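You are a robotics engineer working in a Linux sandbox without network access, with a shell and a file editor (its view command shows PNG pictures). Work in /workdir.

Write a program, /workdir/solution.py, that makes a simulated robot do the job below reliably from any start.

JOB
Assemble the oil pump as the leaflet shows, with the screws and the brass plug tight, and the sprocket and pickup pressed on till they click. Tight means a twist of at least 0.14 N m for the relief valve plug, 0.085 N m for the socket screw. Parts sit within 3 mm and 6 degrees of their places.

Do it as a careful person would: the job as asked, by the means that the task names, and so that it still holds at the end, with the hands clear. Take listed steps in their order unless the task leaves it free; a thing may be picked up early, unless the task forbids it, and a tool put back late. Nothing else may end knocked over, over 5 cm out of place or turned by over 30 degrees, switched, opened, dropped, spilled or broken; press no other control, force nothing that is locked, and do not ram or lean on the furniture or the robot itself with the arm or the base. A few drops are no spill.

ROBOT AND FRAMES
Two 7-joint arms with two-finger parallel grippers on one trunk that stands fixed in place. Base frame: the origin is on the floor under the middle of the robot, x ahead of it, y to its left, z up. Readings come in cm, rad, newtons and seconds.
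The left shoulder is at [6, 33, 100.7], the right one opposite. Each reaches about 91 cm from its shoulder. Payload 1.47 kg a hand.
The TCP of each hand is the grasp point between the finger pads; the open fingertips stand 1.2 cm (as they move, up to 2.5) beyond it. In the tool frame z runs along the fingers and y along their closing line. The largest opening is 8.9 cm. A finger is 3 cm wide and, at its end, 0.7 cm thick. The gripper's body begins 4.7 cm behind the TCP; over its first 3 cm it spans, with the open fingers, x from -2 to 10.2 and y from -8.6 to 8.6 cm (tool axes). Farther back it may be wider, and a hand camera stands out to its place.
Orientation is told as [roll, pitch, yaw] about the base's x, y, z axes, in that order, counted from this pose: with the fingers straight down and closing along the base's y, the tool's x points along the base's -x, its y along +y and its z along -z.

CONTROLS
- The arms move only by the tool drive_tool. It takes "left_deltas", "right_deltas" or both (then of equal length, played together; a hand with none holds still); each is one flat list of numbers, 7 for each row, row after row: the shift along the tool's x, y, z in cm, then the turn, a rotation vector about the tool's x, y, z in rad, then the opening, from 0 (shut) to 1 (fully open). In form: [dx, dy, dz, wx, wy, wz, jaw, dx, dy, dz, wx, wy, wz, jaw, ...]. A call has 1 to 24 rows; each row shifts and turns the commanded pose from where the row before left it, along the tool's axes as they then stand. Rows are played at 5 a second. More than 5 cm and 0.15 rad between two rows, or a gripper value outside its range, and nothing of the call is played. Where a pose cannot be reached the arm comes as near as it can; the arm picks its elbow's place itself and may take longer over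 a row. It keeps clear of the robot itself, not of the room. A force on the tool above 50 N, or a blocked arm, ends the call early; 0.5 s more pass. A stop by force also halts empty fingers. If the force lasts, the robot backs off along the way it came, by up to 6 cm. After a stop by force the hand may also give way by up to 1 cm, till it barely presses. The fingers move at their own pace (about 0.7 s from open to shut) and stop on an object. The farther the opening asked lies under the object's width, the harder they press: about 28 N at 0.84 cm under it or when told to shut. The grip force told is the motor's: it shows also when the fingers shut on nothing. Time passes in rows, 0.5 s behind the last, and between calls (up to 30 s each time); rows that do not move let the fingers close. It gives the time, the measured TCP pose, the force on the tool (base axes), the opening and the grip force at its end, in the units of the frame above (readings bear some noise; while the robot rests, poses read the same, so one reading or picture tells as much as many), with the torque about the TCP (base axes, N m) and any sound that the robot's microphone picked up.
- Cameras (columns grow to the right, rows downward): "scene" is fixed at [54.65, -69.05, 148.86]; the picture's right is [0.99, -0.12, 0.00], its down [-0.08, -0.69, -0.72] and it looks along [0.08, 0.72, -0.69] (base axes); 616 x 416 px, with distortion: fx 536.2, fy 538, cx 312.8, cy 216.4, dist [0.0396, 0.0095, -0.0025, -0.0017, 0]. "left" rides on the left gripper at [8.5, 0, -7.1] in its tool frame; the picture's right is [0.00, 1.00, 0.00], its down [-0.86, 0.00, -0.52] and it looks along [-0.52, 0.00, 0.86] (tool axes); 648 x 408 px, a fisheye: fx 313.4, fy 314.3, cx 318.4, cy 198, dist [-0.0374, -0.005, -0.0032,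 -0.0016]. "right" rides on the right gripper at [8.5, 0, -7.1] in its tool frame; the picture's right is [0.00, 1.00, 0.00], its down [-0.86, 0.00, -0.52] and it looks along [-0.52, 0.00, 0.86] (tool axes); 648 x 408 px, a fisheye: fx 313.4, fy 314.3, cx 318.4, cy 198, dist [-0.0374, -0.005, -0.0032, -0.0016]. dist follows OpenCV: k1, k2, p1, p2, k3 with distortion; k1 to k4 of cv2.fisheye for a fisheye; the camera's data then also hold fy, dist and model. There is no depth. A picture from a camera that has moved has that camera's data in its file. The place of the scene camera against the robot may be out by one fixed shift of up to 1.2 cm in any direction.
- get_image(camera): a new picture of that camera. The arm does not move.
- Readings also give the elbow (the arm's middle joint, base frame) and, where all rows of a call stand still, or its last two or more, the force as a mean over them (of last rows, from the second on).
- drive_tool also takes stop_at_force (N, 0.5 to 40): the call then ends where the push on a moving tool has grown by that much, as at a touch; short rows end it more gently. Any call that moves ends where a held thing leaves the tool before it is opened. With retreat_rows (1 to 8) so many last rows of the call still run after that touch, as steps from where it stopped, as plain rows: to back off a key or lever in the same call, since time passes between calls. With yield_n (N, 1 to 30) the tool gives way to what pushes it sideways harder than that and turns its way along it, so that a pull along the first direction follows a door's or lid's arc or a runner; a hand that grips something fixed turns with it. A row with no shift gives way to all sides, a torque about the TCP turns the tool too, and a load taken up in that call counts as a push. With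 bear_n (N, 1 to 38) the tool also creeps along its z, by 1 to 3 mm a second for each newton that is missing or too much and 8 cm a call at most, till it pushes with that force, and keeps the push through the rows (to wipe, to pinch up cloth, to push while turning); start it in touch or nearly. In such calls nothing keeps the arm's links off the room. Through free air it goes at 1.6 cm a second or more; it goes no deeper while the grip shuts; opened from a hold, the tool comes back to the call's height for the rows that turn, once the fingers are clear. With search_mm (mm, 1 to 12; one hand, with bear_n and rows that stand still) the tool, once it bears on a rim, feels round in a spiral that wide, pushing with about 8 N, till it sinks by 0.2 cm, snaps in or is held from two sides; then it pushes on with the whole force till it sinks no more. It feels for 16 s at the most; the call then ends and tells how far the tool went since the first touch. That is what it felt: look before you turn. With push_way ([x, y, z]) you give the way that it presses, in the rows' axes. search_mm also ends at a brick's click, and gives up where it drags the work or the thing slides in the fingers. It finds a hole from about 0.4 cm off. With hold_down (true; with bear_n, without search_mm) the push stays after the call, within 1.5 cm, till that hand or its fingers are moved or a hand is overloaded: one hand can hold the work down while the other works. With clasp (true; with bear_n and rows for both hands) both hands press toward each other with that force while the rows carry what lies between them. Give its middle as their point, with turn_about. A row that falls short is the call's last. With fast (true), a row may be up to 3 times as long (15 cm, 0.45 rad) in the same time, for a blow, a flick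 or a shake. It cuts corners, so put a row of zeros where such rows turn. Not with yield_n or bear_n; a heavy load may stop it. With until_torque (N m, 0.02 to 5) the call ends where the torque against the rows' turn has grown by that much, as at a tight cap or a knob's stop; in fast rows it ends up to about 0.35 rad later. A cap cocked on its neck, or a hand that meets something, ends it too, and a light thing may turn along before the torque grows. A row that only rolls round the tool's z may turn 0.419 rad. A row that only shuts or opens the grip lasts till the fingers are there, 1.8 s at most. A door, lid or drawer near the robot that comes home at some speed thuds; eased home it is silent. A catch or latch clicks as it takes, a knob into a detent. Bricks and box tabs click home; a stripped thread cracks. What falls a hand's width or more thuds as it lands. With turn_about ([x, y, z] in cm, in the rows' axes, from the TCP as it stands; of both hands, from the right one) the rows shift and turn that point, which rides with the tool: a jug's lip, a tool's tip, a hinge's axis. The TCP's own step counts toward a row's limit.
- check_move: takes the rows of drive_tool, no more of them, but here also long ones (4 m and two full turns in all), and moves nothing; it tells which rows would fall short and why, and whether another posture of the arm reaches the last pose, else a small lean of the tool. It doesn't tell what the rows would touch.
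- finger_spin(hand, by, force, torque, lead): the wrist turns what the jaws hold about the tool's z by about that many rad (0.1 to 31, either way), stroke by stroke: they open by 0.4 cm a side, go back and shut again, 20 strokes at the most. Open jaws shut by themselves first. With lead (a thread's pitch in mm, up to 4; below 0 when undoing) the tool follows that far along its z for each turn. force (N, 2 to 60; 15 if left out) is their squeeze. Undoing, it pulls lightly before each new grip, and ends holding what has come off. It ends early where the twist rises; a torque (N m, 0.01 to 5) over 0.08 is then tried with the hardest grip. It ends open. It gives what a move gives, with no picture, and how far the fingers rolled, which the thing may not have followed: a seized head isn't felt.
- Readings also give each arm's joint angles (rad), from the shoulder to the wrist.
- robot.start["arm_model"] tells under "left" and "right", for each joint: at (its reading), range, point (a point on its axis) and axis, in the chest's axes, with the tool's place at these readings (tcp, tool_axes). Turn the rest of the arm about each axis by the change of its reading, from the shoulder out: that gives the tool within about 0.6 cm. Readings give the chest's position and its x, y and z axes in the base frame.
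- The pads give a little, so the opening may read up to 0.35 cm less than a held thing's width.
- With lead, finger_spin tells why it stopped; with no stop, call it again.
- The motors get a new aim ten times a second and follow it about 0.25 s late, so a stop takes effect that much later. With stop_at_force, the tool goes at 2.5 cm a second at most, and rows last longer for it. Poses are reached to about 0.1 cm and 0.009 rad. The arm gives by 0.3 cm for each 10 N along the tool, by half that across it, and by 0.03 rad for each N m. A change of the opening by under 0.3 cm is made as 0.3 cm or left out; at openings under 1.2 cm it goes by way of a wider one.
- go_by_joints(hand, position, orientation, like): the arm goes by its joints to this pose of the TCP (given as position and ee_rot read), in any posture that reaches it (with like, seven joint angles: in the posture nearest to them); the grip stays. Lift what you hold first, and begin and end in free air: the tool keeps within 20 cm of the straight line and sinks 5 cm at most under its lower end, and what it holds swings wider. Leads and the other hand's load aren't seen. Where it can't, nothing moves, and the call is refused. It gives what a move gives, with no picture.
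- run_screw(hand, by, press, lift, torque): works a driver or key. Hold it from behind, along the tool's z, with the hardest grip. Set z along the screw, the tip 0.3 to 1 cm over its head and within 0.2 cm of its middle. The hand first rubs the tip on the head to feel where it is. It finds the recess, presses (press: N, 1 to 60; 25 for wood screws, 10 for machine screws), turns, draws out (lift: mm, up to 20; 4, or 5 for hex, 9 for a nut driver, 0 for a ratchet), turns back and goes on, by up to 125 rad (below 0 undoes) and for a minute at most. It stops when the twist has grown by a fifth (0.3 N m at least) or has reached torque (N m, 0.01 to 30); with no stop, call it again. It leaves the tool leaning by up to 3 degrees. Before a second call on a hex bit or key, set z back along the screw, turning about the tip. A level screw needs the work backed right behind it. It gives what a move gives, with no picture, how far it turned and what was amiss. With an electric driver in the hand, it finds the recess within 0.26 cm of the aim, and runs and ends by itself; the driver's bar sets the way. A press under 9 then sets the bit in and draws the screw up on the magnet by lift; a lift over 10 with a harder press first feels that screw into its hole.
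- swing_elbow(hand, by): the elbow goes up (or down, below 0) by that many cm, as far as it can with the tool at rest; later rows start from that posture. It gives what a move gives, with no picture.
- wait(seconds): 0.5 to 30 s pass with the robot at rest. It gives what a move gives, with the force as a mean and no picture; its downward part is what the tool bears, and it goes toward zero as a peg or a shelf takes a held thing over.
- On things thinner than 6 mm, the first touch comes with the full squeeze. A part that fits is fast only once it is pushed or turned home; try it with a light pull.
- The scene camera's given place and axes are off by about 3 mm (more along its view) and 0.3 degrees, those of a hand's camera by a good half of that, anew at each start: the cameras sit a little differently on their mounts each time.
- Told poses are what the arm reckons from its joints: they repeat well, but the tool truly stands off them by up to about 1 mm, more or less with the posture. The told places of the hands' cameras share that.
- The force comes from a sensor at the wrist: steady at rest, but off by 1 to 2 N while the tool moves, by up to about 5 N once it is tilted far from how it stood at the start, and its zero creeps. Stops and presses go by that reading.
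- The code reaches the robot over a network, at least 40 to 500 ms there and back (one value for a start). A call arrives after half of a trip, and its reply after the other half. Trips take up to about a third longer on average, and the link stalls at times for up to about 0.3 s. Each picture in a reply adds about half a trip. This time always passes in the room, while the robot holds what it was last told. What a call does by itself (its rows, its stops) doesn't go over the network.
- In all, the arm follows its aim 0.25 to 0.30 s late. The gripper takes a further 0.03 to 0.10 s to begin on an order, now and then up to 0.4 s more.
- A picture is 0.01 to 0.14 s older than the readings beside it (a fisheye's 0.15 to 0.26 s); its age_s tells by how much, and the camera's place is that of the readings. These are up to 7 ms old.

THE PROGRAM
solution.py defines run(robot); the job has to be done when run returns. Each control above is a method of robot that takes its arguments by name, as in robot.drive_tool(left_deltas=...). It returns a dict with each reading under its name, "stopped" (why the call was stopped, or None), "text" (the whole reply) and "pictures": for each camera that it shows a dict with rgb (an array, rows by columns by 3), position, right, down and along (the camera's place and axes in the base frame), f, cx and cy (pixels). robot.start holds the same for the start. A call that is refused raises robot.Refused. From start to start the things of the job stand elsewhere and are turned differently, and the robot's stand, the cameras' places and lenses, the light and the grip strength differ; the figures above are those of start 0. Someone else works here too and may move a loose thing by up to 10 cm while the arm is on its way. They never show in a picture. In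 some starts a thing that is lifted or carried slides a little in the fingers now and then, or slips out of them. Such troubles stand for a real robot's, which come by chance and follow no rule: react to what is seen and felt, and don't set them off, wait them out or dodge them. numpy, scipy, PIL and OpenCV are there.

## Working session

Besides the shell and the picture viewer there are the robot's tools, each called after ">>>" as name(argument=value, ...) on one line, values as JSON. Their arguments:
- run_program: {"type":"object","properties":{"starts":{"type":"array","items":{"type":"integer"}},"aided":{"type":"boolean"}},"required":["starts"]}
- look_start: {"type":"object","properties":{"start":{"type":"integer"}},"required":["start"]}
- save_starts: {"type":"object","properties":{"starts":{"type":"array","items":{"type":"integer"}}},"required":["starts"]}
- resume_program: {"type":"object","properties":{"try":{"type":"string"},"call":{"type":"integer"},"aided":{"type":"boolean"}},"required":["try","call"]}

Start 0 reads:
clock: 0.0
left_position: [42.83, 17.56, 105.82]
left_ee_rot: [0.0, 0.0, -0.002]
left_contact_force: [0.0, 0.0, 0.0]
left_wrist_torque: [0.0, 0.0, 0.0]
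left_grip_width: 8.87
left_gripper_force: 0.0
left_joint angles: [0.686, -0.281, -0.25, 2.059, -0.07, 1.354, -2.683]
left_elbow: [4.31, 36.09, 130.29]
right_position: [41.14, -21.26, 108.34]
right_ee_rot: [0.002, 0.0, -0.001]
right_contact_force: [0.0, 0.0, 0.0]
right_wrist_torque: [0.0, 0.0, 0.0]
right_grip_width: 8.87
right_gripper_force: 0.1
right_joint angles: [1.381, -0.578, -0.778, 2.049, -0.393, 1.529, -2.435]
right_elbow: [7.2, -46.3, 127.31]
chest position: [-0.01, -0.0, 100.69]
chest axes: [[1.0, -0.0004, 0.0], [0.0004, 1.0, 0.0], [0.0, 0.0, 1.0]]
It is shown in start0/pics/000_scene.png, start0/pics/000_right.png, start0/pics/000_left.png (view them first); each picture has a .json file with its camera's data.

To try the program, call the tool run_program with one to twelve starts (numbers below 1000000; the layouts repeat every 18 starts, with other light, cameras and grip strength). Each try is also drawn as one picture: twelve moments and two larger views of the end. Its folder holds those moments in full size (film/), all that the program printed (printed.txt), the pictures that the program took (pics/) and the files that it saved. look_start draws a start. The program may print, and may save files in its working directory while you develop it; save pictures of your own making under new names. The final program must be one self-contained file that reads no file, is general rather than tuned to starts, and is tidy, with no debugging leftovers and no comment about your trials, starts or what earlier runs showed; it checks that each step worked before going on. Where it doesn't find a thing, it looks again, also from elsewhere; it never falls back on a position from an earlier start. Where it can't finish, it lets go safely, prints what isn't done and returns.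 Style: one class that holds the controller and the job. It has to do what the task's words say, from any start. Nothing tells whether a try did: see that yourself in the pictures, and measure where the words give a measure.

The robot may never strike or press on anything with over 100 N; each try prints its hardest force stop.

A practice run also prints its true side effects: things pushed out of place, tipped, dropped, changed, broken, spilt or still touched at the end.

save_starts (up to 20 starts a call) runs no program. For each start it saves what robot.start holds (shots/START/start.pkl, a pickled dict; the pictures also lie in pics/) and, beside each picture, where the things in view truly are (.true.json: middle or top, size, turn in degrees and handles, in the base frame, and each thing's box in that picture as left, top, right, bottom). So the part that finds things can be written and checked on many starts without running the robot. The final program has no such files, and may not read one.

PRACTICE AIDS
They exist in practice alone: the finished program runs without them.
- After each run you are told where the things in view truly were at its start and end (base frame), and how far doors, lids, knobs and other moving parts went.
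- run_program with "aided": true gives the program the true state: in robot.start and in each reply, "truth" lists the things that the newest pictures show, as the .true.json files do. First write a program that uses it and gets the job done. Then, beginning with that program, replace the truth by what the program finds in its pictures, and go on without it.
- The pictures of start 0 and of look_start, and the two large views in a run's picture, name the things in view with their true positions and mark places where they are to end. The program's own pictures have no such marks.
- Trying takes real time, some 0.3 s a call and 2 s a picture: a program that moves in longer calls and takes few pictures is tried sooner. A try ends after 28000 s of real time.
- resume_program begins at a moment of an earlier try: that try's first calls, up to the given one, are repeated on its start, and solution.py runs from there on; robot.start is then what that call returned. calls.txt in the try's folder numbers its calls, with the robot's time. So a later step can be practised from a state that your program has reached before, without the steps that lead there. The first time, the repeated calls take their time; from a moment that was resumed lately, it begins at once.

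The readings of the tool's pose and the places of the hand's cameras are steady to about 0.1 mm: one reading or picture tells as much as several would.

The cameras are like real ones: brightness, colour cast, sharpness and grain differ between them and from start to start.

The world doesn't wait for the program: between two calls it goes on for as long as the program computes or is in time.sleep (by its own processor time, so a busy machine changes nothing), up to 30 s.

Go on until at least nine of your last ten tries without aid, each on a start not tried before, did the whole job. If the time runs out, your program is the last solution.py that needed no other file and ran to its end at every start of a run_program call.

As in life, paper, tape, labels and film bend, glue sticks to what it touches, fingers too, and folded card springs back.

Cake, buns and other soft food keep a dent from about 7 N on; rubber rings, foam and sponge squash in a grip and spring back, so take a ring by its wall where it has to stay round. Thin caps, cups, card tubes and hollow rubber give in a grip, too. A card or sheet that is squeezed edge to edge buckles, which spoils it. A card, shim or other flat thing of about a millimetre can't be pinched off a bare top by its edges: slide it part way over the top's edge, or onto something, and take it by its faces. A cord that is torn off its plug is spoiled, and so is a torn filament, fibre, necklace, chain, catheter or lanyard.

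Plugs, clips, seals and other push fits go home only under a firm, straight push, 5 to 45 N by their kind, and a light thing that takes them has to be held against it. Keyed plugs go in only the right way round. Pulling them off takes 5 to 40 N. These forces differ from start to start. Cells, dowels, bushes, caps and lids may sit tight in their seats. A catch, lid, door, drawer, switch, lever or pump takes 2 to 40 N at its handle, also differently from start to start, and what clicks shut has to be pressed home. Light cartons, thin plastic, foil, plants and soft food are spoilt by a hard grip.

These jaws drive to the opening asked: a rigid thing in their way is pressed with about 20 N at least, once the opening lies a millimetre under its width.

```bash
cd /workdir; ls -laR . | head -50; cat start0/pics/*.json; nproc; free -g; python3 -V; pip list 2>/dev/null | head -50
```

```text
.:
total 16
drwxr-xr-x  4 agent agent 4096 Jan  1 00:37 .
drwxr-xr-x 22 root  root  4096 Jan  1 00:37 ..
drwxr-xr-x  2 agent agent 4096 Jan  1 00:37 pics
drwxr-xr-x  3 agent agent 4096 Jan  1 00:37 start0

./pics:
total 8
drwxr-xr-x 2 agent agent 4096 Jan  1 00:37 .
drwxr-xr-x 4 agent agent 4096 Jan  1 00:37 ..

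./start0:
total 12
drwxr-xr-x 3 agent agent 4096 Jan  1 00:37 .
drwxr-xr-x 4 agent agent 4096 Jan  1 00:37 ..
drwxr-xr-x 2 agent agent 4096 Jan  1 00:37 pics

./start0/pics:
total 1236
drwxr-xr-x 2 agent agent   4096 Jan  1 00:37 .
drwxr-xr-x 3 agent agent   4096 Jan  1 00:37 ..
-rw-r--r-- 1 agent agent    273 Jan  1  1970 000_left.json
-rw-r--r-- 1 agent agent 409754 Jan  1  1970 000_left.png
-rw-r--r-- 1 agent agent    272 Jan  1  1970 000_right.json
-rw-r--r-- 1 agent agent 373560 Jan  1  1970 000_right.png
-rw-r--r-- 1 agent agent    274 Jan  1  1970 000_scene.json
-rw-r--r-- 1 agent agent 452035 Jan  1  1970 000_scene.png
{"position": [34.36, 17.54, 112.91], "right": [0.0007, 1.0, -0.0002], "down": [0.8555, -0.0005, 0.5177], "along": [0.5177, -0.0005, -0.8555], "f": 313.4, "cx": 318.4, "cy": 198.0, "fy": 314.3, "dist": [-0.0374, -0.005, -0.0032, -0.0016], "model": "fisheye", "age_s": 0.223}{"position": [32.61, -21.21, 115.33], "right": [0.0013, 1.0, 0.0009], "down": [0.8557, -0.0016, 0.5175], "along": [0.5175, 0.0001, -0.8557], "f": 313.4, "cx": 318.4, "cy": 198.0, "fy": 314.3, "dist": [-0.0374, -0.005, -0.0032, -0.0016], "model": "fisheye", "age_s": 0.168}{"position": [54.65, -69.05, 148.86], "right": [0.9933, -0.1153, 0.0], "down": [-0.08, -0.6888, -0.7205], "along": [0.0831, 0.7157, -0.6934], "f": 536.2, "cx": 312.8, "cy": 216.4, "fy": 538.0, "dist": [0.0396, 0.0095, -0.0025, -0.0017, 0], "model": "radial", "age_s": 0.051}2
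               total        used        free      shared  buff/cache   available
Mem:               3           0           3           0           0           3
Swap:              0           0           0
Python 3.13.15
```

View /workdir/start0/pics/000_scene.png

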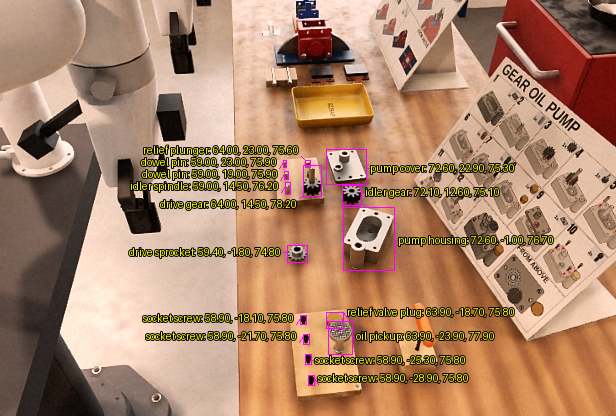

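View /workdir/start0/pics/000_right.png

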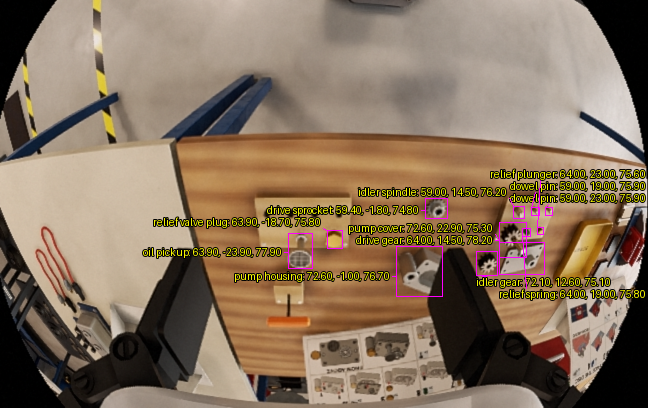

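View /workdir/start0/pics/000_left.png

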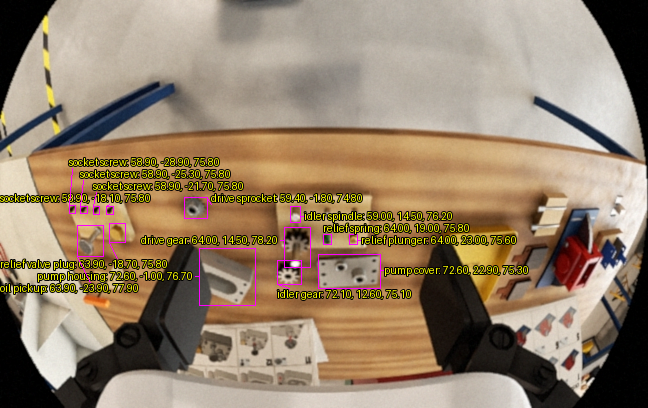

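>>> save_starts(starts=[0,1,2,3,4,5,6,7,8,9,10,11,12,13,14,15,16,17])

```text
shots/0: start.pkl, pics/000_scene.true.json, pics/000_right.true.json, pics/000_left.true.json
shots/1: start.pkl, pics/000_scene.true.json, pics/000_right.true.json, pics/000_left.true.json
shots/2: start.pkl, pics/000_scene.true.json, pics/000_right.true.json, pics/000_left.true.json
shots/3: start.pkl, pics/000_scene.true.json, pics/000_right.true.json, pics/000_left.true.json
shots/4: start.pkl, pics/000_scene.true.json, pics/000_right.true.json, pics/000_left.true.json
shots/5: start.pkl, pics/000_scene.true.json, pics/000_right.true.json, pics/000_left.true.json
shots/6: start.pkl, pics/000_scene.true.json, pics/000_right.true.json, pics/000_left.true.json
shots/7: start.pkl, pics/000_scene.true.json, pics/000_right.true.json, pics/000_left.true.json
shots/8: start.pkl, pics/000_scene.true.json, pics/000_right.true.json, pics/000_left.true.json
shots/9: start.pkl, pics/000_scene.true.json, pics/000_right.true.json, pics/000_left.true.json
shots/10: start.pkl, pics/000_scene.true.json, pics/000_right.true.json, pics/000_left.true.json
shots/11: start.pkl, pics/000_scene.true.json, pics/000_right.true.json, pics/000_left.true.json
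shots/12: start.pkl, pics/000_scene.true.json, pics/000_right.true.json, pics/000_left.true.json
shots/13: start.pkl, pics/000_scene.true.json, pics/000_right.true.json, pics/000_left.true.json
shots/14: start.pkl, pics/000_scene.true.json, pics/000_right.true.json, pics/000_left.true.json
shots/15: start.pkl, pics/000_scene.true.json, pics/000_right.true.json, pics/000_left.true.json
shots/16: start.pkl, pics/000_scene.true.json, pics/000_right.true.json, pics/000_left.true.json
shots/17: start.pkl, pics/000_scene.true.json, pics/000_right.true.json, pics/000_left.true.json
```

>>> look_start(start=1)

```text
clock: 0.0
left_position: [43.55, 15.45, 102.87]
left_ee_rot: [0.0, 0.0, -0.002]
left_contact_force: [0.0, 0.0, 0.0]
left_wrist_torque: [0.0, 0.0, 0.0]
left_grip_width: 8.87
left_gripper_force: 0.0
left_joint angles: [0.696, -0.222, -0.236, 2.091, -0.054, 1.269, -2.66]
left_elbow: [5.71, 34.89, 130.39]
right_position: [41.43, -20.63, 107.08]
right_ee_rot: [0.0, 0.0, 0.0]
right_contact_force: [0.0, 0.0, 0.0]
right_wrist_torque: [0.0, 0.0, 0.0]
right_grip_width: 8.87
right_gripper_force: 0.1
right_joint angles: [1.393, -0.565, -0.798, 2.077, -0.396, 1.489, -2.428]
right_elbow: [7.39, -46.1, 127.39]
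chest position: [-0.01, -0.0, 100.71]
chest axes: [[1.0, -0.0004, 0.0], [0.0004, 1.0, 0.0], [0.0, 0.0, 1.0]]
pictures: runs/002_start1/pics/000_scene.png, runs/002_start1/pics/000_right.png, runs/002_start1/pics/000_left.png
```

```bash
cd /workdir; ls -R shots/0 runs; cat shots/0/pics/*.true.json; python3 -c "
import pickle
d=pickle.load(open('shots/0/start.pkl','rb'))
for k,v in d.items():
    if k!='pictures': print(k,':',v)
for k,v in d['pictures'].items(): print(k,{a:(b if a!='rgb' else b.shape) for a,b in v.items()})
"; python3 -c "import cv2,scipy,numpy,PIL;print(cv2.__version__,scipy.__version__,numpy.__version__,PIL.__version__)"; python3 -c "import matplotlib"; python3 -c "import torch";python3 -c "import numba"; which gcc g++ cc
```

```text
runs:
002_start1

runs/002_start1:
pics

runs/002_start1/pics:
000_left.json
000_left.png
000_right.json
000_right.png
000_scene.json
000_scene.png

shots/0:
pics
start.pkl

shots/0/pics:
000_left.json
000_left.png
000_left.true.json
000_right.json
000_right.png
000_right.true.json
000_scene.json
000_scene.png
000_scene.true.json
{"time_s": 0.0, "things": [{"name": "pump housing", "centre": [72.6, -1.0, 76.7], "size": [13.1, 6.8, 5.4], "yaw": -119.0, "tilt": 0, "foot_top_z": [74.0, 79.4], "box": [199, 248, 255, 305]}, {"name": "dowel pin", "centre": [59.0, 23.0, 75.9], "size": [0.8, 0.8, 2.4], "yaw": -90.0, "tilt": 0, "foot_top_z": [74.7, 77.1]}, {"name": "dowel pin", "centre": [59.0, 19.0, 75.9], "size": [0.8, 0.8, 2.4], "yaw": -90.0, "tilt": 0, "foot_top_z": [74.7, 77.1]}, {"name": "idler spindle", "centre": [59.0, 14.5, 76.2], "size": [1.2, 1.2, 3.0], "yaw": -90.0, "tilt": 0, "foot_top_z": [74.7, 77.7], "box": [290, 206, 300, 222]}, {"name": "idler gear", "centre": [72.1, 12.6, 75.1], "size": [3.8, 3.7, 2.2], "yaw": -88.0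, "tilt": 0, "foot_top_z": [74.0, 76.2], "box": [277, 260, 301, 284]}, {"name": "drive gear", "centre": [64.0, 14.5, 78.2], "size": [3.8, 3.7, 7.0], "yaw": -90.0, "tilt": 0, "foot_top_z": [74.7, 81.7], "box": [284, 227, 310, 267]}, {"name": "relief plunger", "centre": [64.0, 23.0, 75.6], "size": [1.2, 1.2, 1.8], "yaw": -90.0, "tilt": 0, "foot_top_z": [74.7, 76.5], "box": [349, 234, 357, 244]}, {"name": "relief spring", "centre": [64.0, 19.0, 75.8], "size": [1.2, 1.2, 2.2], "yaw": -90.0, "tilt": 0, "foot_top_z": [74.7, 76.9], "box": [323, 234, 331, 244]}, {"name": "pump cover", "centre": [72.6, 22.9, 75.3], "size": [10.4, 6.8, 2.7], "yaw": -86.0, "tilt": 0, "foot_top_z": [74.0, 76.7], "box": [318, 254, 380, 288]}, {"name": "socket screw", "centre": [58.9, -18.1, 75.8], "size": [1.0, 1.0, 2.2], "yaw": -90.0, "tilt": 0, "foot_top_z": [74.7, 76.9], "box": [106, 206, 113, 214]}, {"name": "socket screw", "centre": [58.9, -21.7, 75.8], "size": [1.0, 1.0, 2.2], "yaw": -90.0, "tilt": 0, "foot_top_z": [74.7, 76.9], "box": [93, 206, 99, 214]}, {"name": "socket screw", "centre": [58.9, -25.3, 75.8], "size": [1.0, 1.0, 2.2], "yaw": -90.0, "tilt": 0, "foot_top_z": [74.7, 76.9], "box": [80, 206, 87, 213]}, {"name": "socket screw", "centre": [58.9, -28.9, 75.8], "size": [1.0, 1.0, 2.2], "yaw": -90.0, "tilt": 0, "foot_top_z": [74.7, 76.9], "box": [69, 205, 75, 213]}, {"name": "relief valve plug", "centre": [63.9, -18.7, 75.8], "size": [2.4, 2.8, 2.0], "yaw": -90.0, "tilt": 0, "foot_top_z": [74.7, 76.8], "box": [109, 223, 125, 242]}, {"name": "drive sprocket", "centre": [59.4, -1.8, 74.8], "size": [3.7, 3.6, 1.6], "yaw": -130.0, "tilt": 0, "foot_top_z": [74.0, 75.6], "box": [184, 197, 207, 218]}, {"name": "oil pickup", "centre": [63.9, -23.9, 77.9], "size": [3.4, 3.4, 6.4], "yaw": -90.0,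 "tilt": 0, "foot_top_z": [74.7, 81.1], "box": [77, 225, 103, 256]}]}{"time_s": 0.0, "things": [{"name": "pump housing", "centre": [72.6, -1.0, 76.7], "size": [13.1, 6.8, 5.4], "yaw": -119.0, "tilt": 0, "foot_top_z": [74.0, 79.4], "box": [396, 246, 442, 296]}, {"name": "dowel pin", "centre": [59.0, 23.0, 75.9], "size": [0.8, 0.8, 2.4], "yaw": -90.0, "tilt": 0, "foot_top_z": [74.7, 77.1], "box": [545, 207, 552, 215]}, {"name": "dowel pin", "centre": [59.0, 19.0, 75.9], "size": [0.8, 0.8, 2.4], "yaw": -90.0, "tilt": 0, "foot_top_z": [74.7, 77.1], "box": [531, 207, 539, 215]}, {"name": "idler spindle", "centre": [59.0, 14.5, 76.2], "size": [1.2, 1.2, 3.0], "yaw": -90.0, "tilt": 0, "foot_top_z": [74.7, 77.7], "box": [513, 206, 524, 218]}, {"name": "idler gear", "centre": [72.1, 12.6, 75.1], "size": [3.8, 3.7, 2.2], "yaw": -88.0, "tilt": 0, "foot_top_z": [74.0, 76.2], "box": [476, 251, 497, 275]}, {"name": "drive gear", "centre": [64.0, 14.5, 78.2], "size": [3.8, 3.7, 7.0], "yaw": -90.0, "tilt": 0, "foot_top_z": [74.7, 81.7], "box": [499, 222, 526, 257]}, {"name": "relief plunger", "centre": [64.0, 23.0, 75.6], "size": [1.2, 1.2, 1.8], "yaw": -90.0, "tilt": 0, "foot_top_z": [74.7, 76.5], "box": [537, 227, 543, 234]}, {"name": "relief spring", "centre": [64.0, 19.0, 75.8], "size": [1.2, 1.2, 2.2], "yaw": -90.0, "tilt": 0, "foot_top_z": [74.7, 76.9], "box": [522, 228, 530, 236]}, {"name": "pump cover", "centre": [72.6, 22.9, 75.3], "size": [10.4, 6.8, 2.7], "yaw": -86.0, "tilt": 0, "foot_top_z": [74.0, 76.7], "box": [499, 242, 544, 274]}, {"name": "socket screw", "centre": [58.9, -18.1, 75.8], "size": [1.0, 1.0, 2.2], "yaw": -90.0, "tilt": 0, "foot_top_z": [74.7, 76.9]}, {"name": "socket screw", "centre": [58.9, -21.7, 75.8], "size": [1.0, 1.0, 2.2], "yaw": -90.0, "tilt": 0, "foot_top_z":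 [74.7, 76.9]}, {"name": "socket screw", "centre": [58.9, -25.3, 75.8], "size": [1.0, 1.0, 2.2], "yaw": -90.0, "tilt": 0, "foot_top_z": [74.7, 76.9]}, {"name": "socket screw", "centre": [58.9, -28.9, 75.8], "size": [1.0, 1.0, 2.2], "yaw": -90.0, "tilt": 0, "foot_top_z": [74.7, 76.9]}, {"name": "relief valve plug", "centre": [63.9, -18.7, 75.8], "size": [2.4, 2.8, 2.0], "yaw": -90.0, "tilt": 0, "foot_top_z": [74.7, 76.8], "box": [327, 230, 342, 248]}, {"name": "drive sprocket", "centre": [59.4, -1.8, 74.8], "size": [3.7, 3.6, 1.6], "yaw": -130.0, "tilt": 0, "foot_top_z": [74.0, 75.6], "box": [425, 198, 447, 218]}, {"name": "oil pickup", "centre": [63.9, -23.9, 77.9], "size": [3.4, 3.4, 6.4], "yaw": -90.0, "tilt": 0, "foot_top_z": [74.7, 81.1], "box": [288, 233, 312, 268]}]}{"time_s": 0.0, "things": [{"name": "pump housing", "centre": [72.6, -1.0, 76.7], "size": [13.1, 6.8, 5.4], "yaw": -119.0, "tilt": 0, "foot_top_z": [74.0, 79.4], "box": [343, 207, 394, 270]}, {"name": "dowel pin", "centre": [59.0, 23.0, 75.9], "size": [0.8, 0.8, 2.4], "yaw": -90.0, "tilt": 0, "foot_top_z": [74.7, 77.1], "box": [283, 160, 286, 167]}, {"name": "dowel pin", "centre": [59.0, 19.0, 75.9], "size": [0.8, 0.8, 2.4], "yaw": -90.0, "tilt": 0, "foot_top_z": [74.7, 77.1], "box": [284, 171, 288, 179]}, {"name": "idler spindle", "centre": [59.0, 14.5, 76.2], "size": [1.2, 1.2, 3.0], "yaw": -90.0, "tilt": 0, "foot_top_z": [74.7, 77.7], "box": [285, 182, 290, 194]}, {"name": "idler gear", "centre": [72.1, 12.6, 75.1], "size": [3.8, 3.7, 2.2], "yaw": -88.0, "tilt": 0, "foot_top_z": [74.0, 76.2], "box": [342, 185, 361, 205]}, {"name": "drive gear", "centre": [64.0, 14.5, 78.2], "size": [3.8, 3.7, 7.0], "yaw": -90.0, "tilt": 0, "foot_top_z": [74.7, 81.7], "box": [303, 165, 321, 196]}, {"name": "relief plunger",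 "centre": [64.0, 23.0, 75.6], "size": [1.2, 1.2, 1.8], "yaw": -90.0, "tilt": 0, "foot_top_z": [74.7, 76.5], "box": [305, 160, 310, 167]}, {"name": "relief spring", "centre": [64.0, 19.0, 75.8], "size": [1.2, 1.2, 2.2], "yaw": -90.0, "tilt": 0, "foot_top_z": [74.7, 76.9]}, {"name": "pump cover", "centre": [72.6, 22.9, 75.3], "size": [10.4, 6.8, 2.7], "yaw": -86.0, "tilt": 0, "foot_top_z": [74.0, 76.7], "box": [326, 149, 366, 184]}, {"name": "socket screw", "centre": [58.9, -18.1, 75.8], "size": [1.0, 1.0, 2.2], "yaw": -90.0, "tilt": 0, "foot_top_z": [74.7, 76.9], "box": [300, 315, 306, 324]}, {"name": "socket screw", "centre": [58.9, -21.7, 75.8], "size": [1.0, 1.0, 2.2], "yaw": -90.0, "tilt": 0, "foot_top_z": [74.7, 76.9], "box": [303, 334, 309, 344]}, {"name": "socket screw", "centre": [58.9, -25.3, 75.8], "size": [1.0, 1.0, 2.2], "yaw": -90.0, "tilt": 0, "foot_top_z": [74.7, 76.9], "box": [305, 354, 311, 364]}, {"name": "socket screw", "centre": [58.9, -28.9, 75.8], "size": [1.0, 1.0, 2.2], "yaw": -90.0, "tilt": 0, "foot_top_z": [74.7, 76.9], "box": [308, 375, 314, 385]}, {"name": "relief valve plug", "centre": [63.9, -18.7, 75.8], "size": [2.4, 2.8, 2.0], "yaw": -90.0, "tilt": 0, "foot_top_z": [74.7, 76.8], "box": [326, 312, 343, 328]}, {"name": "drive sprocket", "centre": [59.4, -1.8, 74.8], "size": [3.7, 3.6, 1.6], "yaw": -130.0, "tilt": 0, "foot_top_z": [74.0, 75.6], "box": [287, 245, 307, 262]}, {"name": "oil pickup", "centre": [63.9, -23.9, 77.9], "size": [3.4, 3.4, 6.4], "yaw": -90.0, "tilt": 0, "foot_top_z": [74.7, 81.1], "box": [328, 321, 352, 354]}]}stopped : None
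text : clock: 0.0
left_position: [42.83, 17.56, 105.82]
left_ee_rot: [0.0, 0.0, -0.002]
left_contact_force: [0.0, 0.0, 0.0]
left_wrist_torque: [0.0, 0.0, 0.0]
left_grip_width: 8.87
left_gripper_force: 0.0
left_joint angles: [0.686, -0.281, -0.25, 2.059, -0.07, 1.354, -2.683]
left_elbow: [4.31, 36.09, 130.29]
right_position: [41.14, -21.26, 108.34]
right_ee_rot: [0.002, 0.0, -0.001]
right_contact_force: [0.0, 0.0, 0.0]
right_wrist_torque: [0.0, 0.0, 0.0]
right_grip_width: 8.87
right_gripper_force: 0.1
right_joint angles: [1.381, -0.578, -0.778, 2.049, -0.393, 1.529, -2.435]
right_elbow: [7.2, -46.3, 127.31]
chest position: [-0.01, -0.0, 100.69]
chest axes: [[1.0, -0.0004, 0.0], [0.0004, 1.0, 0.0], [0.0, 0.0, 1.0]]
clock : 0.0
left_position : [42.83, 17.56, 105.82]
left_ee_rot : [0.0, 0.0, -0.002]
left_contact_force : [0.0, 0.0, 0.0]
left_wrist_torque : [0.0, 0.0, 0.0]
left_grip_width : 8.87
left_gripper_force : 0.0
left_joint angles : [0.686, -0.281, -0.25, 2.059, -0.07, 1.354, -2.683]
left_elbow : [4.31, 36.09, 130.29]
right_position : [41.14, -21.26, 108.34]
right_ee_rot : [0.002, 0.0, -0.001]
right_contact_force : [0.0, 0.0, 0.0]
right_wrist_torque : [0.0, 0.0, 0.0]
right_grip_width : 8.87
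right_gripper_force : 0.1
right_joint angles : [1.381, -0.578, -0.778, 2.049, -0.393, 1.529, -2.435]
right_elbow : [7.2, -46.3, 127.31]
chest position : [-0.01, -0.0, 100.69]
chest axes : [[1.0, -0.0004, 0.0], [0.0004, 1.0, 0.0], [0.0, 0.0, 1.0]]
arm_model : {'left': {'at': [0.68644, -0.28152, -0.25028, 2.06001, -0.07069, 1.35472, -2.6817], 'range': [[-3.05433, 3.05433], [-2.02458, 2.05949], [-3.05433, 3.05433], [-0.05236, 3.15905], [-3.05433, 3.05433], [-1.65806, 3.10669], [-3.05433, 3.05433]], 'point': [[6.0, 33.0, 0.0], [6.0, 33.0, 0.0], [-0.3, 38.16, 28.15], [4.31, 36.07, 29.56], [36.0, 20.95, 29.79], [36.0, 20.95, 29.79], [42.81, 17.57, 20.09]], 'axis': [[0.0, 0.0, -1.0], [0.6337, 0.7736, 0.0], [0.2149, -0.1761, -0.9606], [0.4299, 0.9003, -0.0688], [-0.8751, 0.4342, 0.2139], [0.4445, 0.8958, 0.0002], [-0.0005, 0.0001, 1.0]], 'slides': [False, False, False, False, False, False, False], 'tcp': [42.82, 17.57, 5.11], 'tool_axes': [[-1.0, 0.0008, -0.0005], [0.0008, 1.0, -0.0001], [0.0005, -0.0001, -1.0]]}, 'right': {'at': [1.37986, -0.57753, -0.77911, 2.04989, -0.3934, 1.52856, -2.43404], 'range': [[-3.05433, 3.05433], [-2.02458, 2.05949], [-3.05433, 3.05433], [-0.05236, 3.15905], [-3.05433, 3.05433], [-1.65806, 3.10669], [-3.05433, 3.05433]], 'point': [[6.0, -33.0, 0.0], [6.0, -33.0, 0.0], [2.96, -48.71, 24.55], [7.18, -46.33, 26.59], [35.38, -26.2, 32.32], [35.38, -26.2, 32.32], [41.16, -21.26, 22.62]], 'axis': [[0.0, 0.0, 1.0], [-0.9818, 0.1898, 0.0], [-0.1036, -0.536, 0.8378], [-0.5869, 0.713, 0.3836], [0.7603, 0.6482, -0.0414], [-0.6487, 0.761, 0.0007], [0.0001, 0.001, -1.0]], 'slides': [False, False, False, False, False, False, False], 'tcp': [41.16, -21.25, 7.64], 'tool_axes': [[-1.0, 0.0017, -0.0001], [0.0017, 1.0, 0.001], [0.0001, 0.001, -1.0]]}}
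scene {'position': array([ 54.65, -69.05, 148.86]), 'right': array([ 0.9933, -0.1153,  0.    ]), 'down': array([-0.08  , -0.6888, -0.7205]), 'along': array([ 0.0831,  0.7157, -0.6934]), 'f': 536.2, 'cx': 312.8, 'cy': 216.4, 'fy': 538.0, 'dist': array([ 0.0396,  0.0095, -0.0025, -0.0017,  0.    ]), 'model': 'radial', 'age_s': 0.051, 'rgb': (416, 616, 3)}
right {'position': array([ 32.61, -21.21, 115.33]), 'right': array([1.3e-03, 1.0e+00, 9.0e-04]), 'down': array([ 0.8557, -0.0016,  0.5175]), 'along': array([ 5.175e-01,  1.000e-04, -8.557e-01]), 'f': 313.4, 'cx': 318.4, 'cy': 198.0, 'fy': 314.3, 'dist': array([-0.0374, -0.005 , -0.0032, -0.0016]), 'model': 'fisheye', 'age_s': 0.168, 'rgb': (408, 648, 3)}
left {'position': array([ 34.36,  17.54, 112.91]), 'right': array([ 7.e-04,  1.e+00, -2.e-04]), 'down': array([ 8.555e-01, -5.000e-04,  5.177e-01]), 'along': array([ 5.177e-01, -5.000e-04, -8.555e-01]), 'f': 313.4, 'cx': 318.4, 'cy': 198.0, 'fy': 314.3, 'dist': array([-0.0374, -0.005 , -0.0032, -0.0016]), 'model': 'fisheye', 'age_s': 0.223, 'rgb': (408, 648, 3)}
4.12.0 1.16.1 2.3.5 12.3.0Traceback (most recent call last):
  File "<string>", line 1, in <module>
    import matplotlib
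ModuleNotFoundError: No module named 'matplotlib'
Traceback (most recent call last):
  File "<string>", line 1, in <module>
    import torch
ModuleNotFoundError: No module named 'torch'
Traceback (most recent call last):
  File "<string>", line 1, in <module>
    import numba
ModuleNotFoundError: No module named 'numba'
which: no gcc in (/usr/local/sbin:/usr/local/bin:/usr/sbin:/usr/bin:/sbin:/bin)
which: no g++ in (/usr/local/sbin:/usr/local/bin:/usr/sbin:/usr/bin:/sbin:/bin)
which: no cc in (/usr/local/sbin:/usr/local/bin:/usr/sbin:/usr/bin:/sbin:/bin)
```

View /workdir/runs/002_start1/pics/000_scene.png

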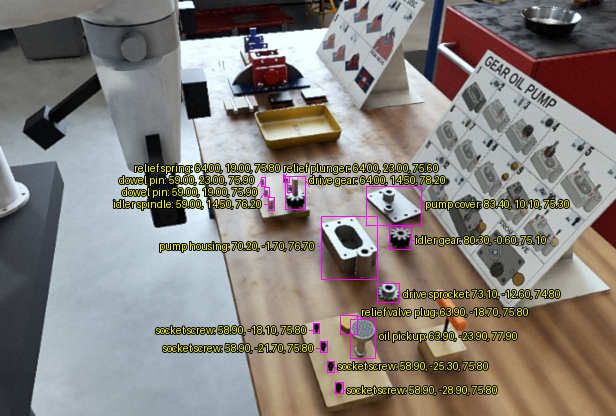

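```bash
cd /workdir; mkdir -p dev; cat > dev/tab.py <<'E'
import json,pickle,numpy as np
for s in range(18):
    T={}
    for c in ['scene','left','right']:
        for t in json.load(open(f'shots/{s}/pics/000_{c}.true.json'))['things']:
            T.setdefault((t['name'],tuple(t['centre'])),t)
    d=pickle.load(open(f'shots/{s}/start.pkl','rb'))
    print('---',s,d['left_position'],d['right_position'],d['chest position'],d['pictures']['scene']['position'], d['pictures']['left']['f'],d['pictures']['right']['f'])
    print('  ',' | '.join(f"{k[0].split()[-1]} {t['centre']} {t['yaw']:.0f}" for k,t in T.items() if k[0] in('pump housing','pump cover','idler gear','drive sprocket')))
    print('  ',' | '.join(f"{k[0].split()[-1]} {t['centre']} {t['yaw']:.0f}" for k,t in T.items() if k[0] not in('pump housing','pump cover','idler gear','drive sprocket','socket screw','dowel pin','relief spring','relief plunger')), len(T))
E
python3 dev/tab.py
python3 - <<'E'
import pickle,numpy as np,cv2
ims=[pickle.load(open(f'/workdir/shots/{s}/start.pkl','rb'))['pictures']['scene']['rgb'] for s in range(18)]
for k in range(2):
    m=np.vstack([np.hstack(ims[k*9+r*3:k*9+r*3+3]) for r in range(3)])
    cv2.imwrite(f'/workdir/dev/m{k}.jpg',m[:,:,::-1])
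E
```

```text
--- 0 [42.83, 17.56, 105.82] [41.14, -21.26, 108.34] [-0.01, -0.0, 100.69] [ 54.65 -69.05 148.86] 313.4 313.4
   housing [72.6, -1.0, 76.7] -119 | gear [72.1, 12.6, 75.1] -88 | cover [72.6, 22.9, 75.3] -86 | sprocket [59.4, -1.8, 74.8] -130
   spindle [59.0, 14.5, 76.2] -90 | gear [64.0, 14.5, 78.2] -90 | plug [63.9, -18.7, 75.8] -90 | pickup [63.9, -23.9, 77.9] -90 16
--- 1 [43.55, 15.45, 102.87] [41.43, -20.63, 107.08] [-0.01, -0.0, 100.71] [ 43.13 -69.65 138.36] 313.4 313.4
   housing [70.2, -1.7, 76.7] -85 | gear [80.3, -0.6, 75.1] -87 | cover [83.4, 10.1, 75.3] -77 | sprocket [73.1, -12.6, 74.8] -81
   spindle [59.0, 14.5, 76.2] -90 | gear [64.0, 14.5, 78.2] -90 | plug [63.9, -18.7, 75.8] -90 | pickup [63.9, -23.9, 77.9] -90 16
--- 2 [46.54, 64.96, 99.02] [41.65, -20.14, 101.4] [0.01, -0.01, 100.7] [ 37.66 -46.87 167.23] 313.4 313.4
   housing [68.6, -2.0, 76.7] -67 | gear [72.8, 14.1, 75.1] -69 | cover [82.3, 11.9, 75.3] -91 | sprocket [69.7, -17.0, 74.8] -107
   spindle [59.0, 14.5, 76.2] -90 | gear [64.0, 14.5, 78.2] -90 | plug [63.9, -18.7, 75.8] -90 | pickup [63.9, -23.9, 77.9] -90 16
--- 3 [44.4, 12.99, 104.47] [50.26, -29.57, 99.28] [0.0, -0.01, 100.7] [ 32.82  64.98 134.06] 313.4 313.4
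   housing [69.2, -1.1, 76.7] -57 | gear [73.4, 10.5, 75.1] -96 | cover [72.4, 21.1, 75.3] -84 | sprocket [75.4, -16.2, 74.8] -91
   spindle [59.0, 14.5, 76.2] -90 | gear [64.0, 14.5, 78.2] -90 | plug [63.9, -18.7, 75.8] -90 | pickup [63.9, -23.9, 77.9] -90 16
--- 4 [36.63, 13.98, 109.15] [42.51, -18.12, 108.21] [-0.01, 0.01, 100.71] [ 38.51  44.6  159.51] 313.4 313.4
   housing [74.3, -2.7, 76.7] -114 | gear [64.7, 5.0, 75.1] -96 | cover [77.3, 24.7, 75.3] -75 | sprocket [64.3, -3.2, 74.8] -121
   spindle [59.0, 14.5, 76.2] -90 | gear [64.0, 14.5, 78.2] -90 | plug [63.9, -18.7, 75.8] -90 | pickup [63.9, -23.9, 77.9] -90 16
--- 5 [42.74, 17.89, 101.92] [42.87, -17.24, 102.48] [-0.01, 0.01, 100.71] [ 59.79 -58.05 163.63] 313.4 313.4
   housing [73.8, -2.3, 76.7] -95 | gear [61.2, 3.8, 75.1] -72 | cover [75.7, 25.5, 75.3] -57 | sprocket [79.5, -16.2, 74.8] -108
   spindle [59.0, 14.5, 76.2] -90 | gear [64.0, 14.5, 78.2] -90 | plug [63.9, -18.7, 75.8] -90 | pickup [63.9, -23.9, 77.9] -90 16
--- 6 [43.38, 16.05, 107.04] [50.61, -33.93, 102.39] [-0.0, -0.02, 100.7] [ 52.57  45.08 164.77] 313.4 313.4
   housing [74.0, -4.7, 76.7] -86 | gear [65.0, 0.7, 75.1] -95 | cover [87.3, 19.1, 75.3] -57 | sprocket [73.5, -17.6, 74.8] -97
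   spindle [59.0, 14.5, 76.2] -90 | gear [64.0, 14.5, 78.2] -90 | plug [63.9, -18.7, 75.8] -90 | pickup [63.9, -23.9, 77.9] -90 16
--- 7 [43.26, 16.42, 105.12] [42.31, -18.84, 105.87] [0.01, -0.0, 100.7] [ 52.87 -50.26 162.09] 313.4 313.4
   housing [71.3, -4.3, 76.7] -69 | gear [64.4, 7.8, 75.1] -120 | cover [81.2, 20.9, 75.3] -101 | sprocket [60.6, -12.7, 74.8] -100
   spindle [59.0, 14.5, 76.2] -90 | gear [64.0, 14.5, 78.2] -90 | plug [63.9, -18.7, 75.8] -90 | pickup [63.9, -23.9, 77.9] -90 16
--- 8 [44.87, 11.27, 102.17] [42.49, -18.32, 107.81] [0.0, -0.0, 100.7] [ 38.75  65.34 142.76] 313.4 313.4
   housing [67.2, 0.6, 76.7] -83 | gear [75.9, 9.4, 75.1] -83 | cover [72.3, 27.0, 75.3] -70 | sprocket [79.4, -17.1, 74.8] -116
   spindle [59.0, 14.5, 76.2] -90 | gear [64.0, 14.5, 78.2] -90 | plug [63.9, -18.7, 75.8] -90 | pickup [63.9, -23.9, 77.9] -90 16
--- 9 [36.42, 14.43, 109.34] [40.34, -22.67, 107.98] [0.01, -0.0, 100.7] [ 41.61  56.26 149.31] 313.4 313.4
   housing [71.9, -0.3, 76.7] -126 | gear [70.4, 12.8, 75.1] -75 | cover [78.5, 21.9, 75.3] -90 | sprocket [66.1, -13.6, 74.8] -82
   spindle [59.0, 14.5, 76.2] -90 | gear [64.0, 14.5, 78.2] -90 | plug [63.9, -18.7, 75.8] -90 | pickup [63.9, -23.9, 77.9] -90 16
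--- 10 [46.44, 65.08, 98.63] [46.13, -29.15, 100.21] [0.02, -0.0, 100.7] [ 36.95  75.94 162.53] 313.4 313.4
   housing [64.6, -1.1, 76.7] -81 | gear [78.1, 12.8, 75.1] -76 | cover [71.5, 22.1, 75.3] -90 | sprocket [77.0, -9.8, 74.8] -72
   spindle [59.0, 14.5, 76.2] -90 | gear [64.0, 14.5, 78.2] -90 | plug [63.9, -18.7, 75.8] -90 | pickup [63.9, -23.9, 77.9] -90 16
--- 11 [43.43, 16.13, 102.78] [41.84, -19.75, 108.1] [-0.0, 0.01, 100.7] [ 41.48  55.8  155.78] 313.4 313.4
   housing [75.1, -3.3, 76.7] -89 | gear [60.6, 5.8, 75.1] -99 | cover [79.9, 24.9, 75.3] -90 | sprocket [67.6, -10.3, 74.8] -106
   spindle [59.0, 14.5, 76.2] -90 | gear [64.0, 14.5, 78.2] -90 | plug [63.9, -18.7, 75.8] -90 | pickup [63.9, -23.9, 77.9] -90 16
--- 12 [44.73, 11.83, 102.43] [54.62, -34.73, 98.69] [0.01, -0.01, 100.7] [ 47.28  44.09 161.9 ] 313.4 313.4
   housing [74.4, -3.1, 76.7] -102 | gear [59.6, -3.0, 75.1] -117 | cover [74.5, 20.9, 75.3] -80 | sprocket [73.6, -16.0, 74.8] -90
   spindle [59.0, 14.5, 76.2] -90 | gear [64.0, 14.5, 78.2] -90 | plug [63.9, -18.7, 75.8] -90 | pickup [63.9, -23.9, 77.9] -90 16
--- 13 [44.12, 14.06, 104.15] [41.7, -20.03, 104.97] [0.01, -0.01, 100.69] [ 40.15 -63.96 146.34] 313.4 313.4
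   housing [69.7, -4.3, 76.7] -114 | gear [71.7, 9.1, 75.1] -63 | cover [72.2, 22.5, 75.3] -76 | sprocket [73.8, -16.7, 74.8] -117
   spindle [59.0, 14.5, 76.2] -90 | gear [64.0, 14.5, 78.2] -90 | plug [63.9, -18.7, 75.8] -90 | pickup [63.9, -23.9, 77.9] -90 16
--- 14 [37.29, 58.04, 108.0] [40.27, -22.84, 106.73] [-0.0, -0.01, 100.7] [ 22.06  62.56 166.85] 313.4 313.4
   housing [72.6, -0.8, 76.7] -106 | gear [75.5, 13.2, 75.1] -58 | cover [74.9, 25.4, 75.3] -108 | sprocket [69.6, -14.6, 74.8] -77
   spindle [59.0, 14.5, 76.2] -90 | gear [64.0, 14.5, 78.2] -90 | plug [63.9, -18.7, 75.8] -90 | pickup [63.9, -23.9, 77.9] -90 16
--- 15 [49.75, 19.4, 98.88] [42.13, -26.75, 109.22] [0.0, 0.01, 100.7] [ 57.18  81.89 112.99] 313.4 313.4
   housing [71.2, -2.6, 76.7] -77 | gear [81.1, 9.8, 75.1] -123 | cover [72.3, 25.3, 75.3] -74 | sprocket [82.7, -6.9, 74.8] -66
   spindle [59.0, 14.5, 76.2] -90 | gear [64.0, 14.5, 78.2] -90 | plug [63.9, -18.7, 75.8] -90 | pickup [63.9, -23.9, 77.9] -90 16
--- 16 [42.62, 18.02, 106.28] [52.72, -30.4, 100.88] [-0.0, -0.0, 100.7] [ 29.18  -1.83 173.52] 313.4 313.4
   housing [73.9, -1.5, 76.7] -112 | gear [60.4, 4.2, 75.1] -65 | cover [74.0, 23.3, 75.3] -99 | sprocket [61.0, -3.4, 74.8] -91
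   spindle [59.0, 14.5, 76.2] -90 | gear [64.0, 14.5, 78.2] -90 | plug [63.9, -18.7, 75.8] -90 | pickup [63.9, -23.9, 77.9] -90 16
--- 17 [42.8, 17.62, 103.89] [42.08, -19.31, 103.33] [-0.02, 0.01, 100.69] [ 50.91  56.26 152.86] 313.4 313.4
   housing [72.9, -2.2, 76.7] -116 | gear [70.8, 13.9, 75.1] -82 | cover [78.0, 24.1, 75.3] -52 | sprocket [75.6, -17.9, 74.8] -83
   spindle [59.0, 14.5, 76.2] -90 | gear [64.0, 14.5, 78.2] -90 | plug [63.9, -18.7, 75.8] -90 | pickup [63.9, -23.9, 77.9] -90 16
```

View /workdir/dev/m0.jpg

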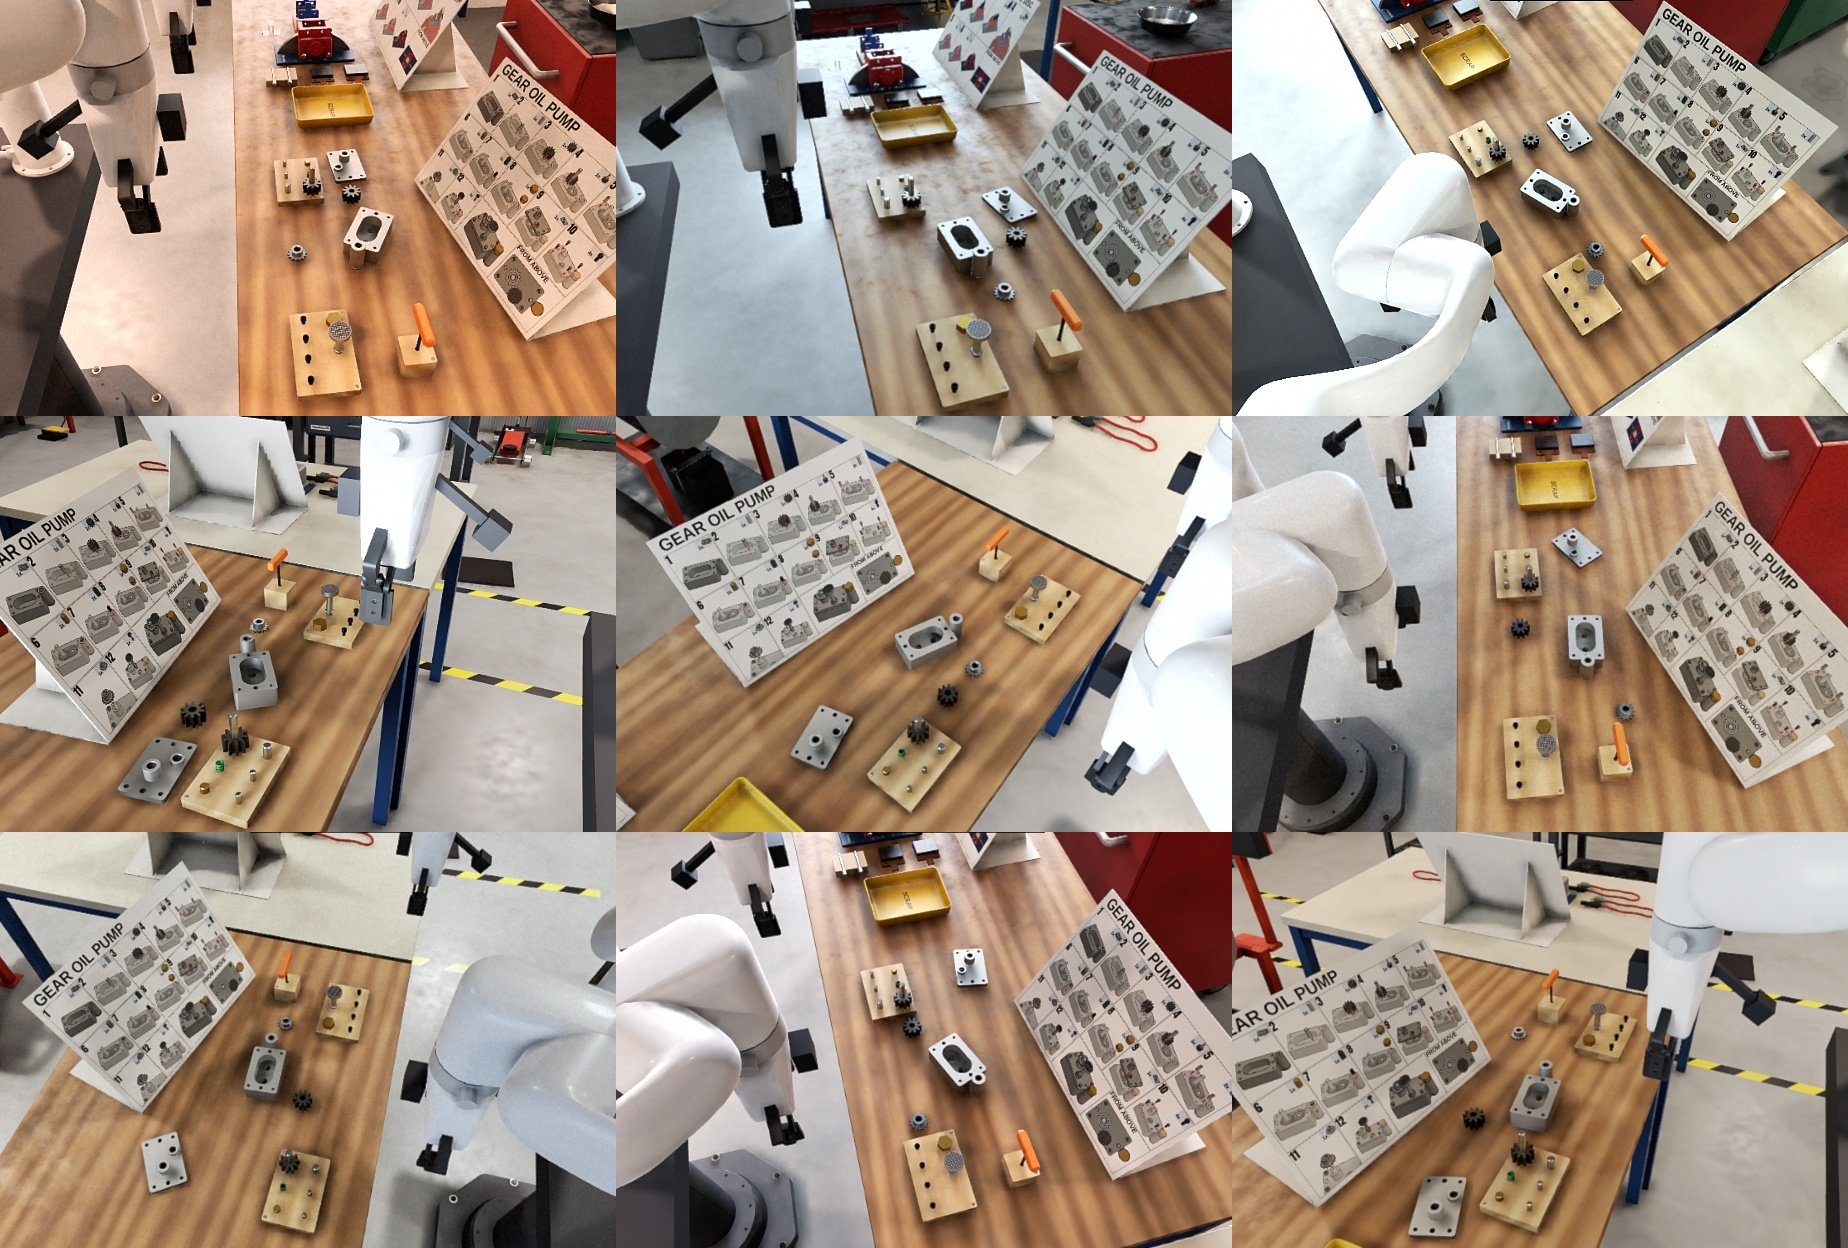

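```bash
cd /workdir; cat > dev/base.py <<'E'
import numpy as np, cv2, pickle, time
from scipy.spatial.transform import Rotation as Rot
R0=np.diag([-1.,1,-1])
def rot(roll=0,pitch=0,yaw=0): return Rot.from_euler('xyz',[roll,pitch,yaw]).as_matrix()@R0
class B:
    def __init__(s,robot):
        s.r=robot; s.last=robot.start; s.cmd={}; s.jaw={}
        for h in('left','right'):
            s.cmd[h]=s.pose(h); s.jaw[h]=min(1,s.last[h+'_grip_width']/8.87)
        s.n=0
    def pose(s,h): return np.array(s.last[h+'_position'],float),rot(*s.last[h+'_ee_rot'])
    def go(s,h,p,R=None,jaw=None,step=4.0,astep=0.14,**kw):
        p0,Ra=s.pose(h)
        if R is None: R=Ra
        if jaw is not None: s.jaw[h]=jaw
        p=np.array(p,float)
        rv=Rot.from_matrix(Ra.T@R).as_rotvec()
        n=int(max(1,np.ceil(np.linalg.norm(p-p0)/step),np.ceil(np.linalg.norm(rv)/astep)))
        rows=[];Rc=Ra
        for i in range(n):
            rows.append(list(Rc.T@(p-p0)/n)+list(rv/n)+[s.jaw[h]])
            Rc=Rc@Rot.from_rotvec(rv/n).as_matrix()
        for i in range(0,n,24):
            s.last=s.r.drive_tool(**{h+'_deltas':[float(v) for r in rows[i:i+24] for v in r]},**kw)
        q,Rq=s.pose(h)
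        print('go',h,np.round(p,2),'err',np.round(q-p,2),np.round(Rot.from_matrix(Rq@R.T).as_rotvec(),3),s.last['stopped'],s.last[h+'_contact_force'],'t',s.last['clock'],list(s.last.get('pictures',{})))
        return s.last
    def snap(s,cam,name):
        r=s.r.get_image(camera=cam); P=r['pictures'][cam]
        pickle.dump(dict(P,truth=r.get('truth'),read={k:v for k,v in s.last.items() if k not in('pictures','truth','arm_model')}),open(f'{name}.pkl','wb'))
        return r
E
cat dev/base.py > solution.py; cat >> solution.py <<'E'
def run(robot):
    b=B(robot)
    print(robot.start.get('truth'))
    r=b.go('left',[45,35,106],rot())
    print(r['text']); print(r.keys())
    r=b.go('right',[66,0,106],rot(0,-0.3,0))
    r=b.snap('right','a0'); print(r['text']); print(r.keys())
    for i,(p,pit) in enumerate([([82,0,102],-0.35),([88,-10,100],-0.35),([88,0,100],-0.35),([88,10,100],-0.35),([82,10,92],-0.35),([82,0,92],-0.35),([82,-10,92],-0.35)]):
        r=b.go('right',p,rot(0,pit,0),stop_at_force=5)
        b.snap('right',f'l{i}')
    b.snap('scene','s')
E
python3 - <<'E'
# leaflet corners by triangulation from scene views
import pickle,numpy as np,cv2
def ray(s,u,v):
    P=pickle.load(open(f'/workdir/shots/{s}/start.pkl','rb'))['pictures']['scene']
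    K=np.array([[P['f'],0,P['cx']],[0,P['fy'],P['cy']],[0,0,1]])
    x,y=cv2.undistortPoints(np.array([[[u,v]]],float),K,P['dist'])[0,0]
    d=P['right']*x+P['down']*y+P['along']; return P['position'],d/np.linalg.norm(d)
def tri(obs):
    A=np.zeros((3,3));b=np.zeros(3)
    for o in obs:
        c,d=ray(*o);M=np.eye(3)-np.outer(d,d);A+=M;b+=M@c
    return np.linalg.solve(A,b).round(1)
print('top left',tri([(0,503,57),(2,1665-1232,2),(4,645-616,543-416),(6,22,1002-832)]))
print('bot left',tri([(0,416,183),(2,1598-1232,122),(4,745-616,686-416),(6,141,1111-832)]))
print('bot right',tri([(0,529,338),(2,1729-1232,239),(4,915-616,570-416),(6,256,975-832)]))
print('top right',tri([(2,1845-1232,90),(4,863-616,437-416),(6,183,863-832)]))
E
```

```text
top left [104.2  17.2 102.3]
bot left [93.1 18.  72. ]
bot right [ 91.9 -25.7  72.1]
top right [102.1 -24.  103.5]
```

```bash
cd /workdir; cat dev/base.py > solution.py; cat >> solution.py <<'E'
def run(robot):
    b=B(robot)
    print(robot.start.get('truth'))
    r=b.go('left',[45,40,106],rot())
    print(r['text']); print(r.keys())
    r=b.go('right',[70,-4,100],rot(0,-0.6,0))
    r=b.snap('right','a0'); print(r['text']); print(r.keys())
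    i=0
    for z,ys in ((102,(-17,-4,9)),(95,(9,-4,-17)),(87,(-17,-4,9))):
        for y in ys:
            r=b.go('right',[92.5+(z-74)*0.364-6,y,z],rot(0,-0.6,0),stop_at_force=8)
            b.snap('right',f'l{i}'); i+=1
    b.snap('scene','s')
    b.go('right',[75,0,95],rot())
    for i,(p,yaw) in enumerate([([74,-1,86],0),([73,-1,84],-0.5),([74,13,84],0),([74,23,82],0),([62,19,86],0),([61,-2,82],0),([63,-23,85],0),([75,-24,92],0)]):
        b.go('right',[p[0],p[1],92],rot(0,0,yaw))
        b.go('right',p,rot(0,0,yaw))
        b.snap('right',f'p{i}')
        b.go('right',[p[0],p[1],92],rot(0,0,yaw))
E
```

```text
(no output)
```

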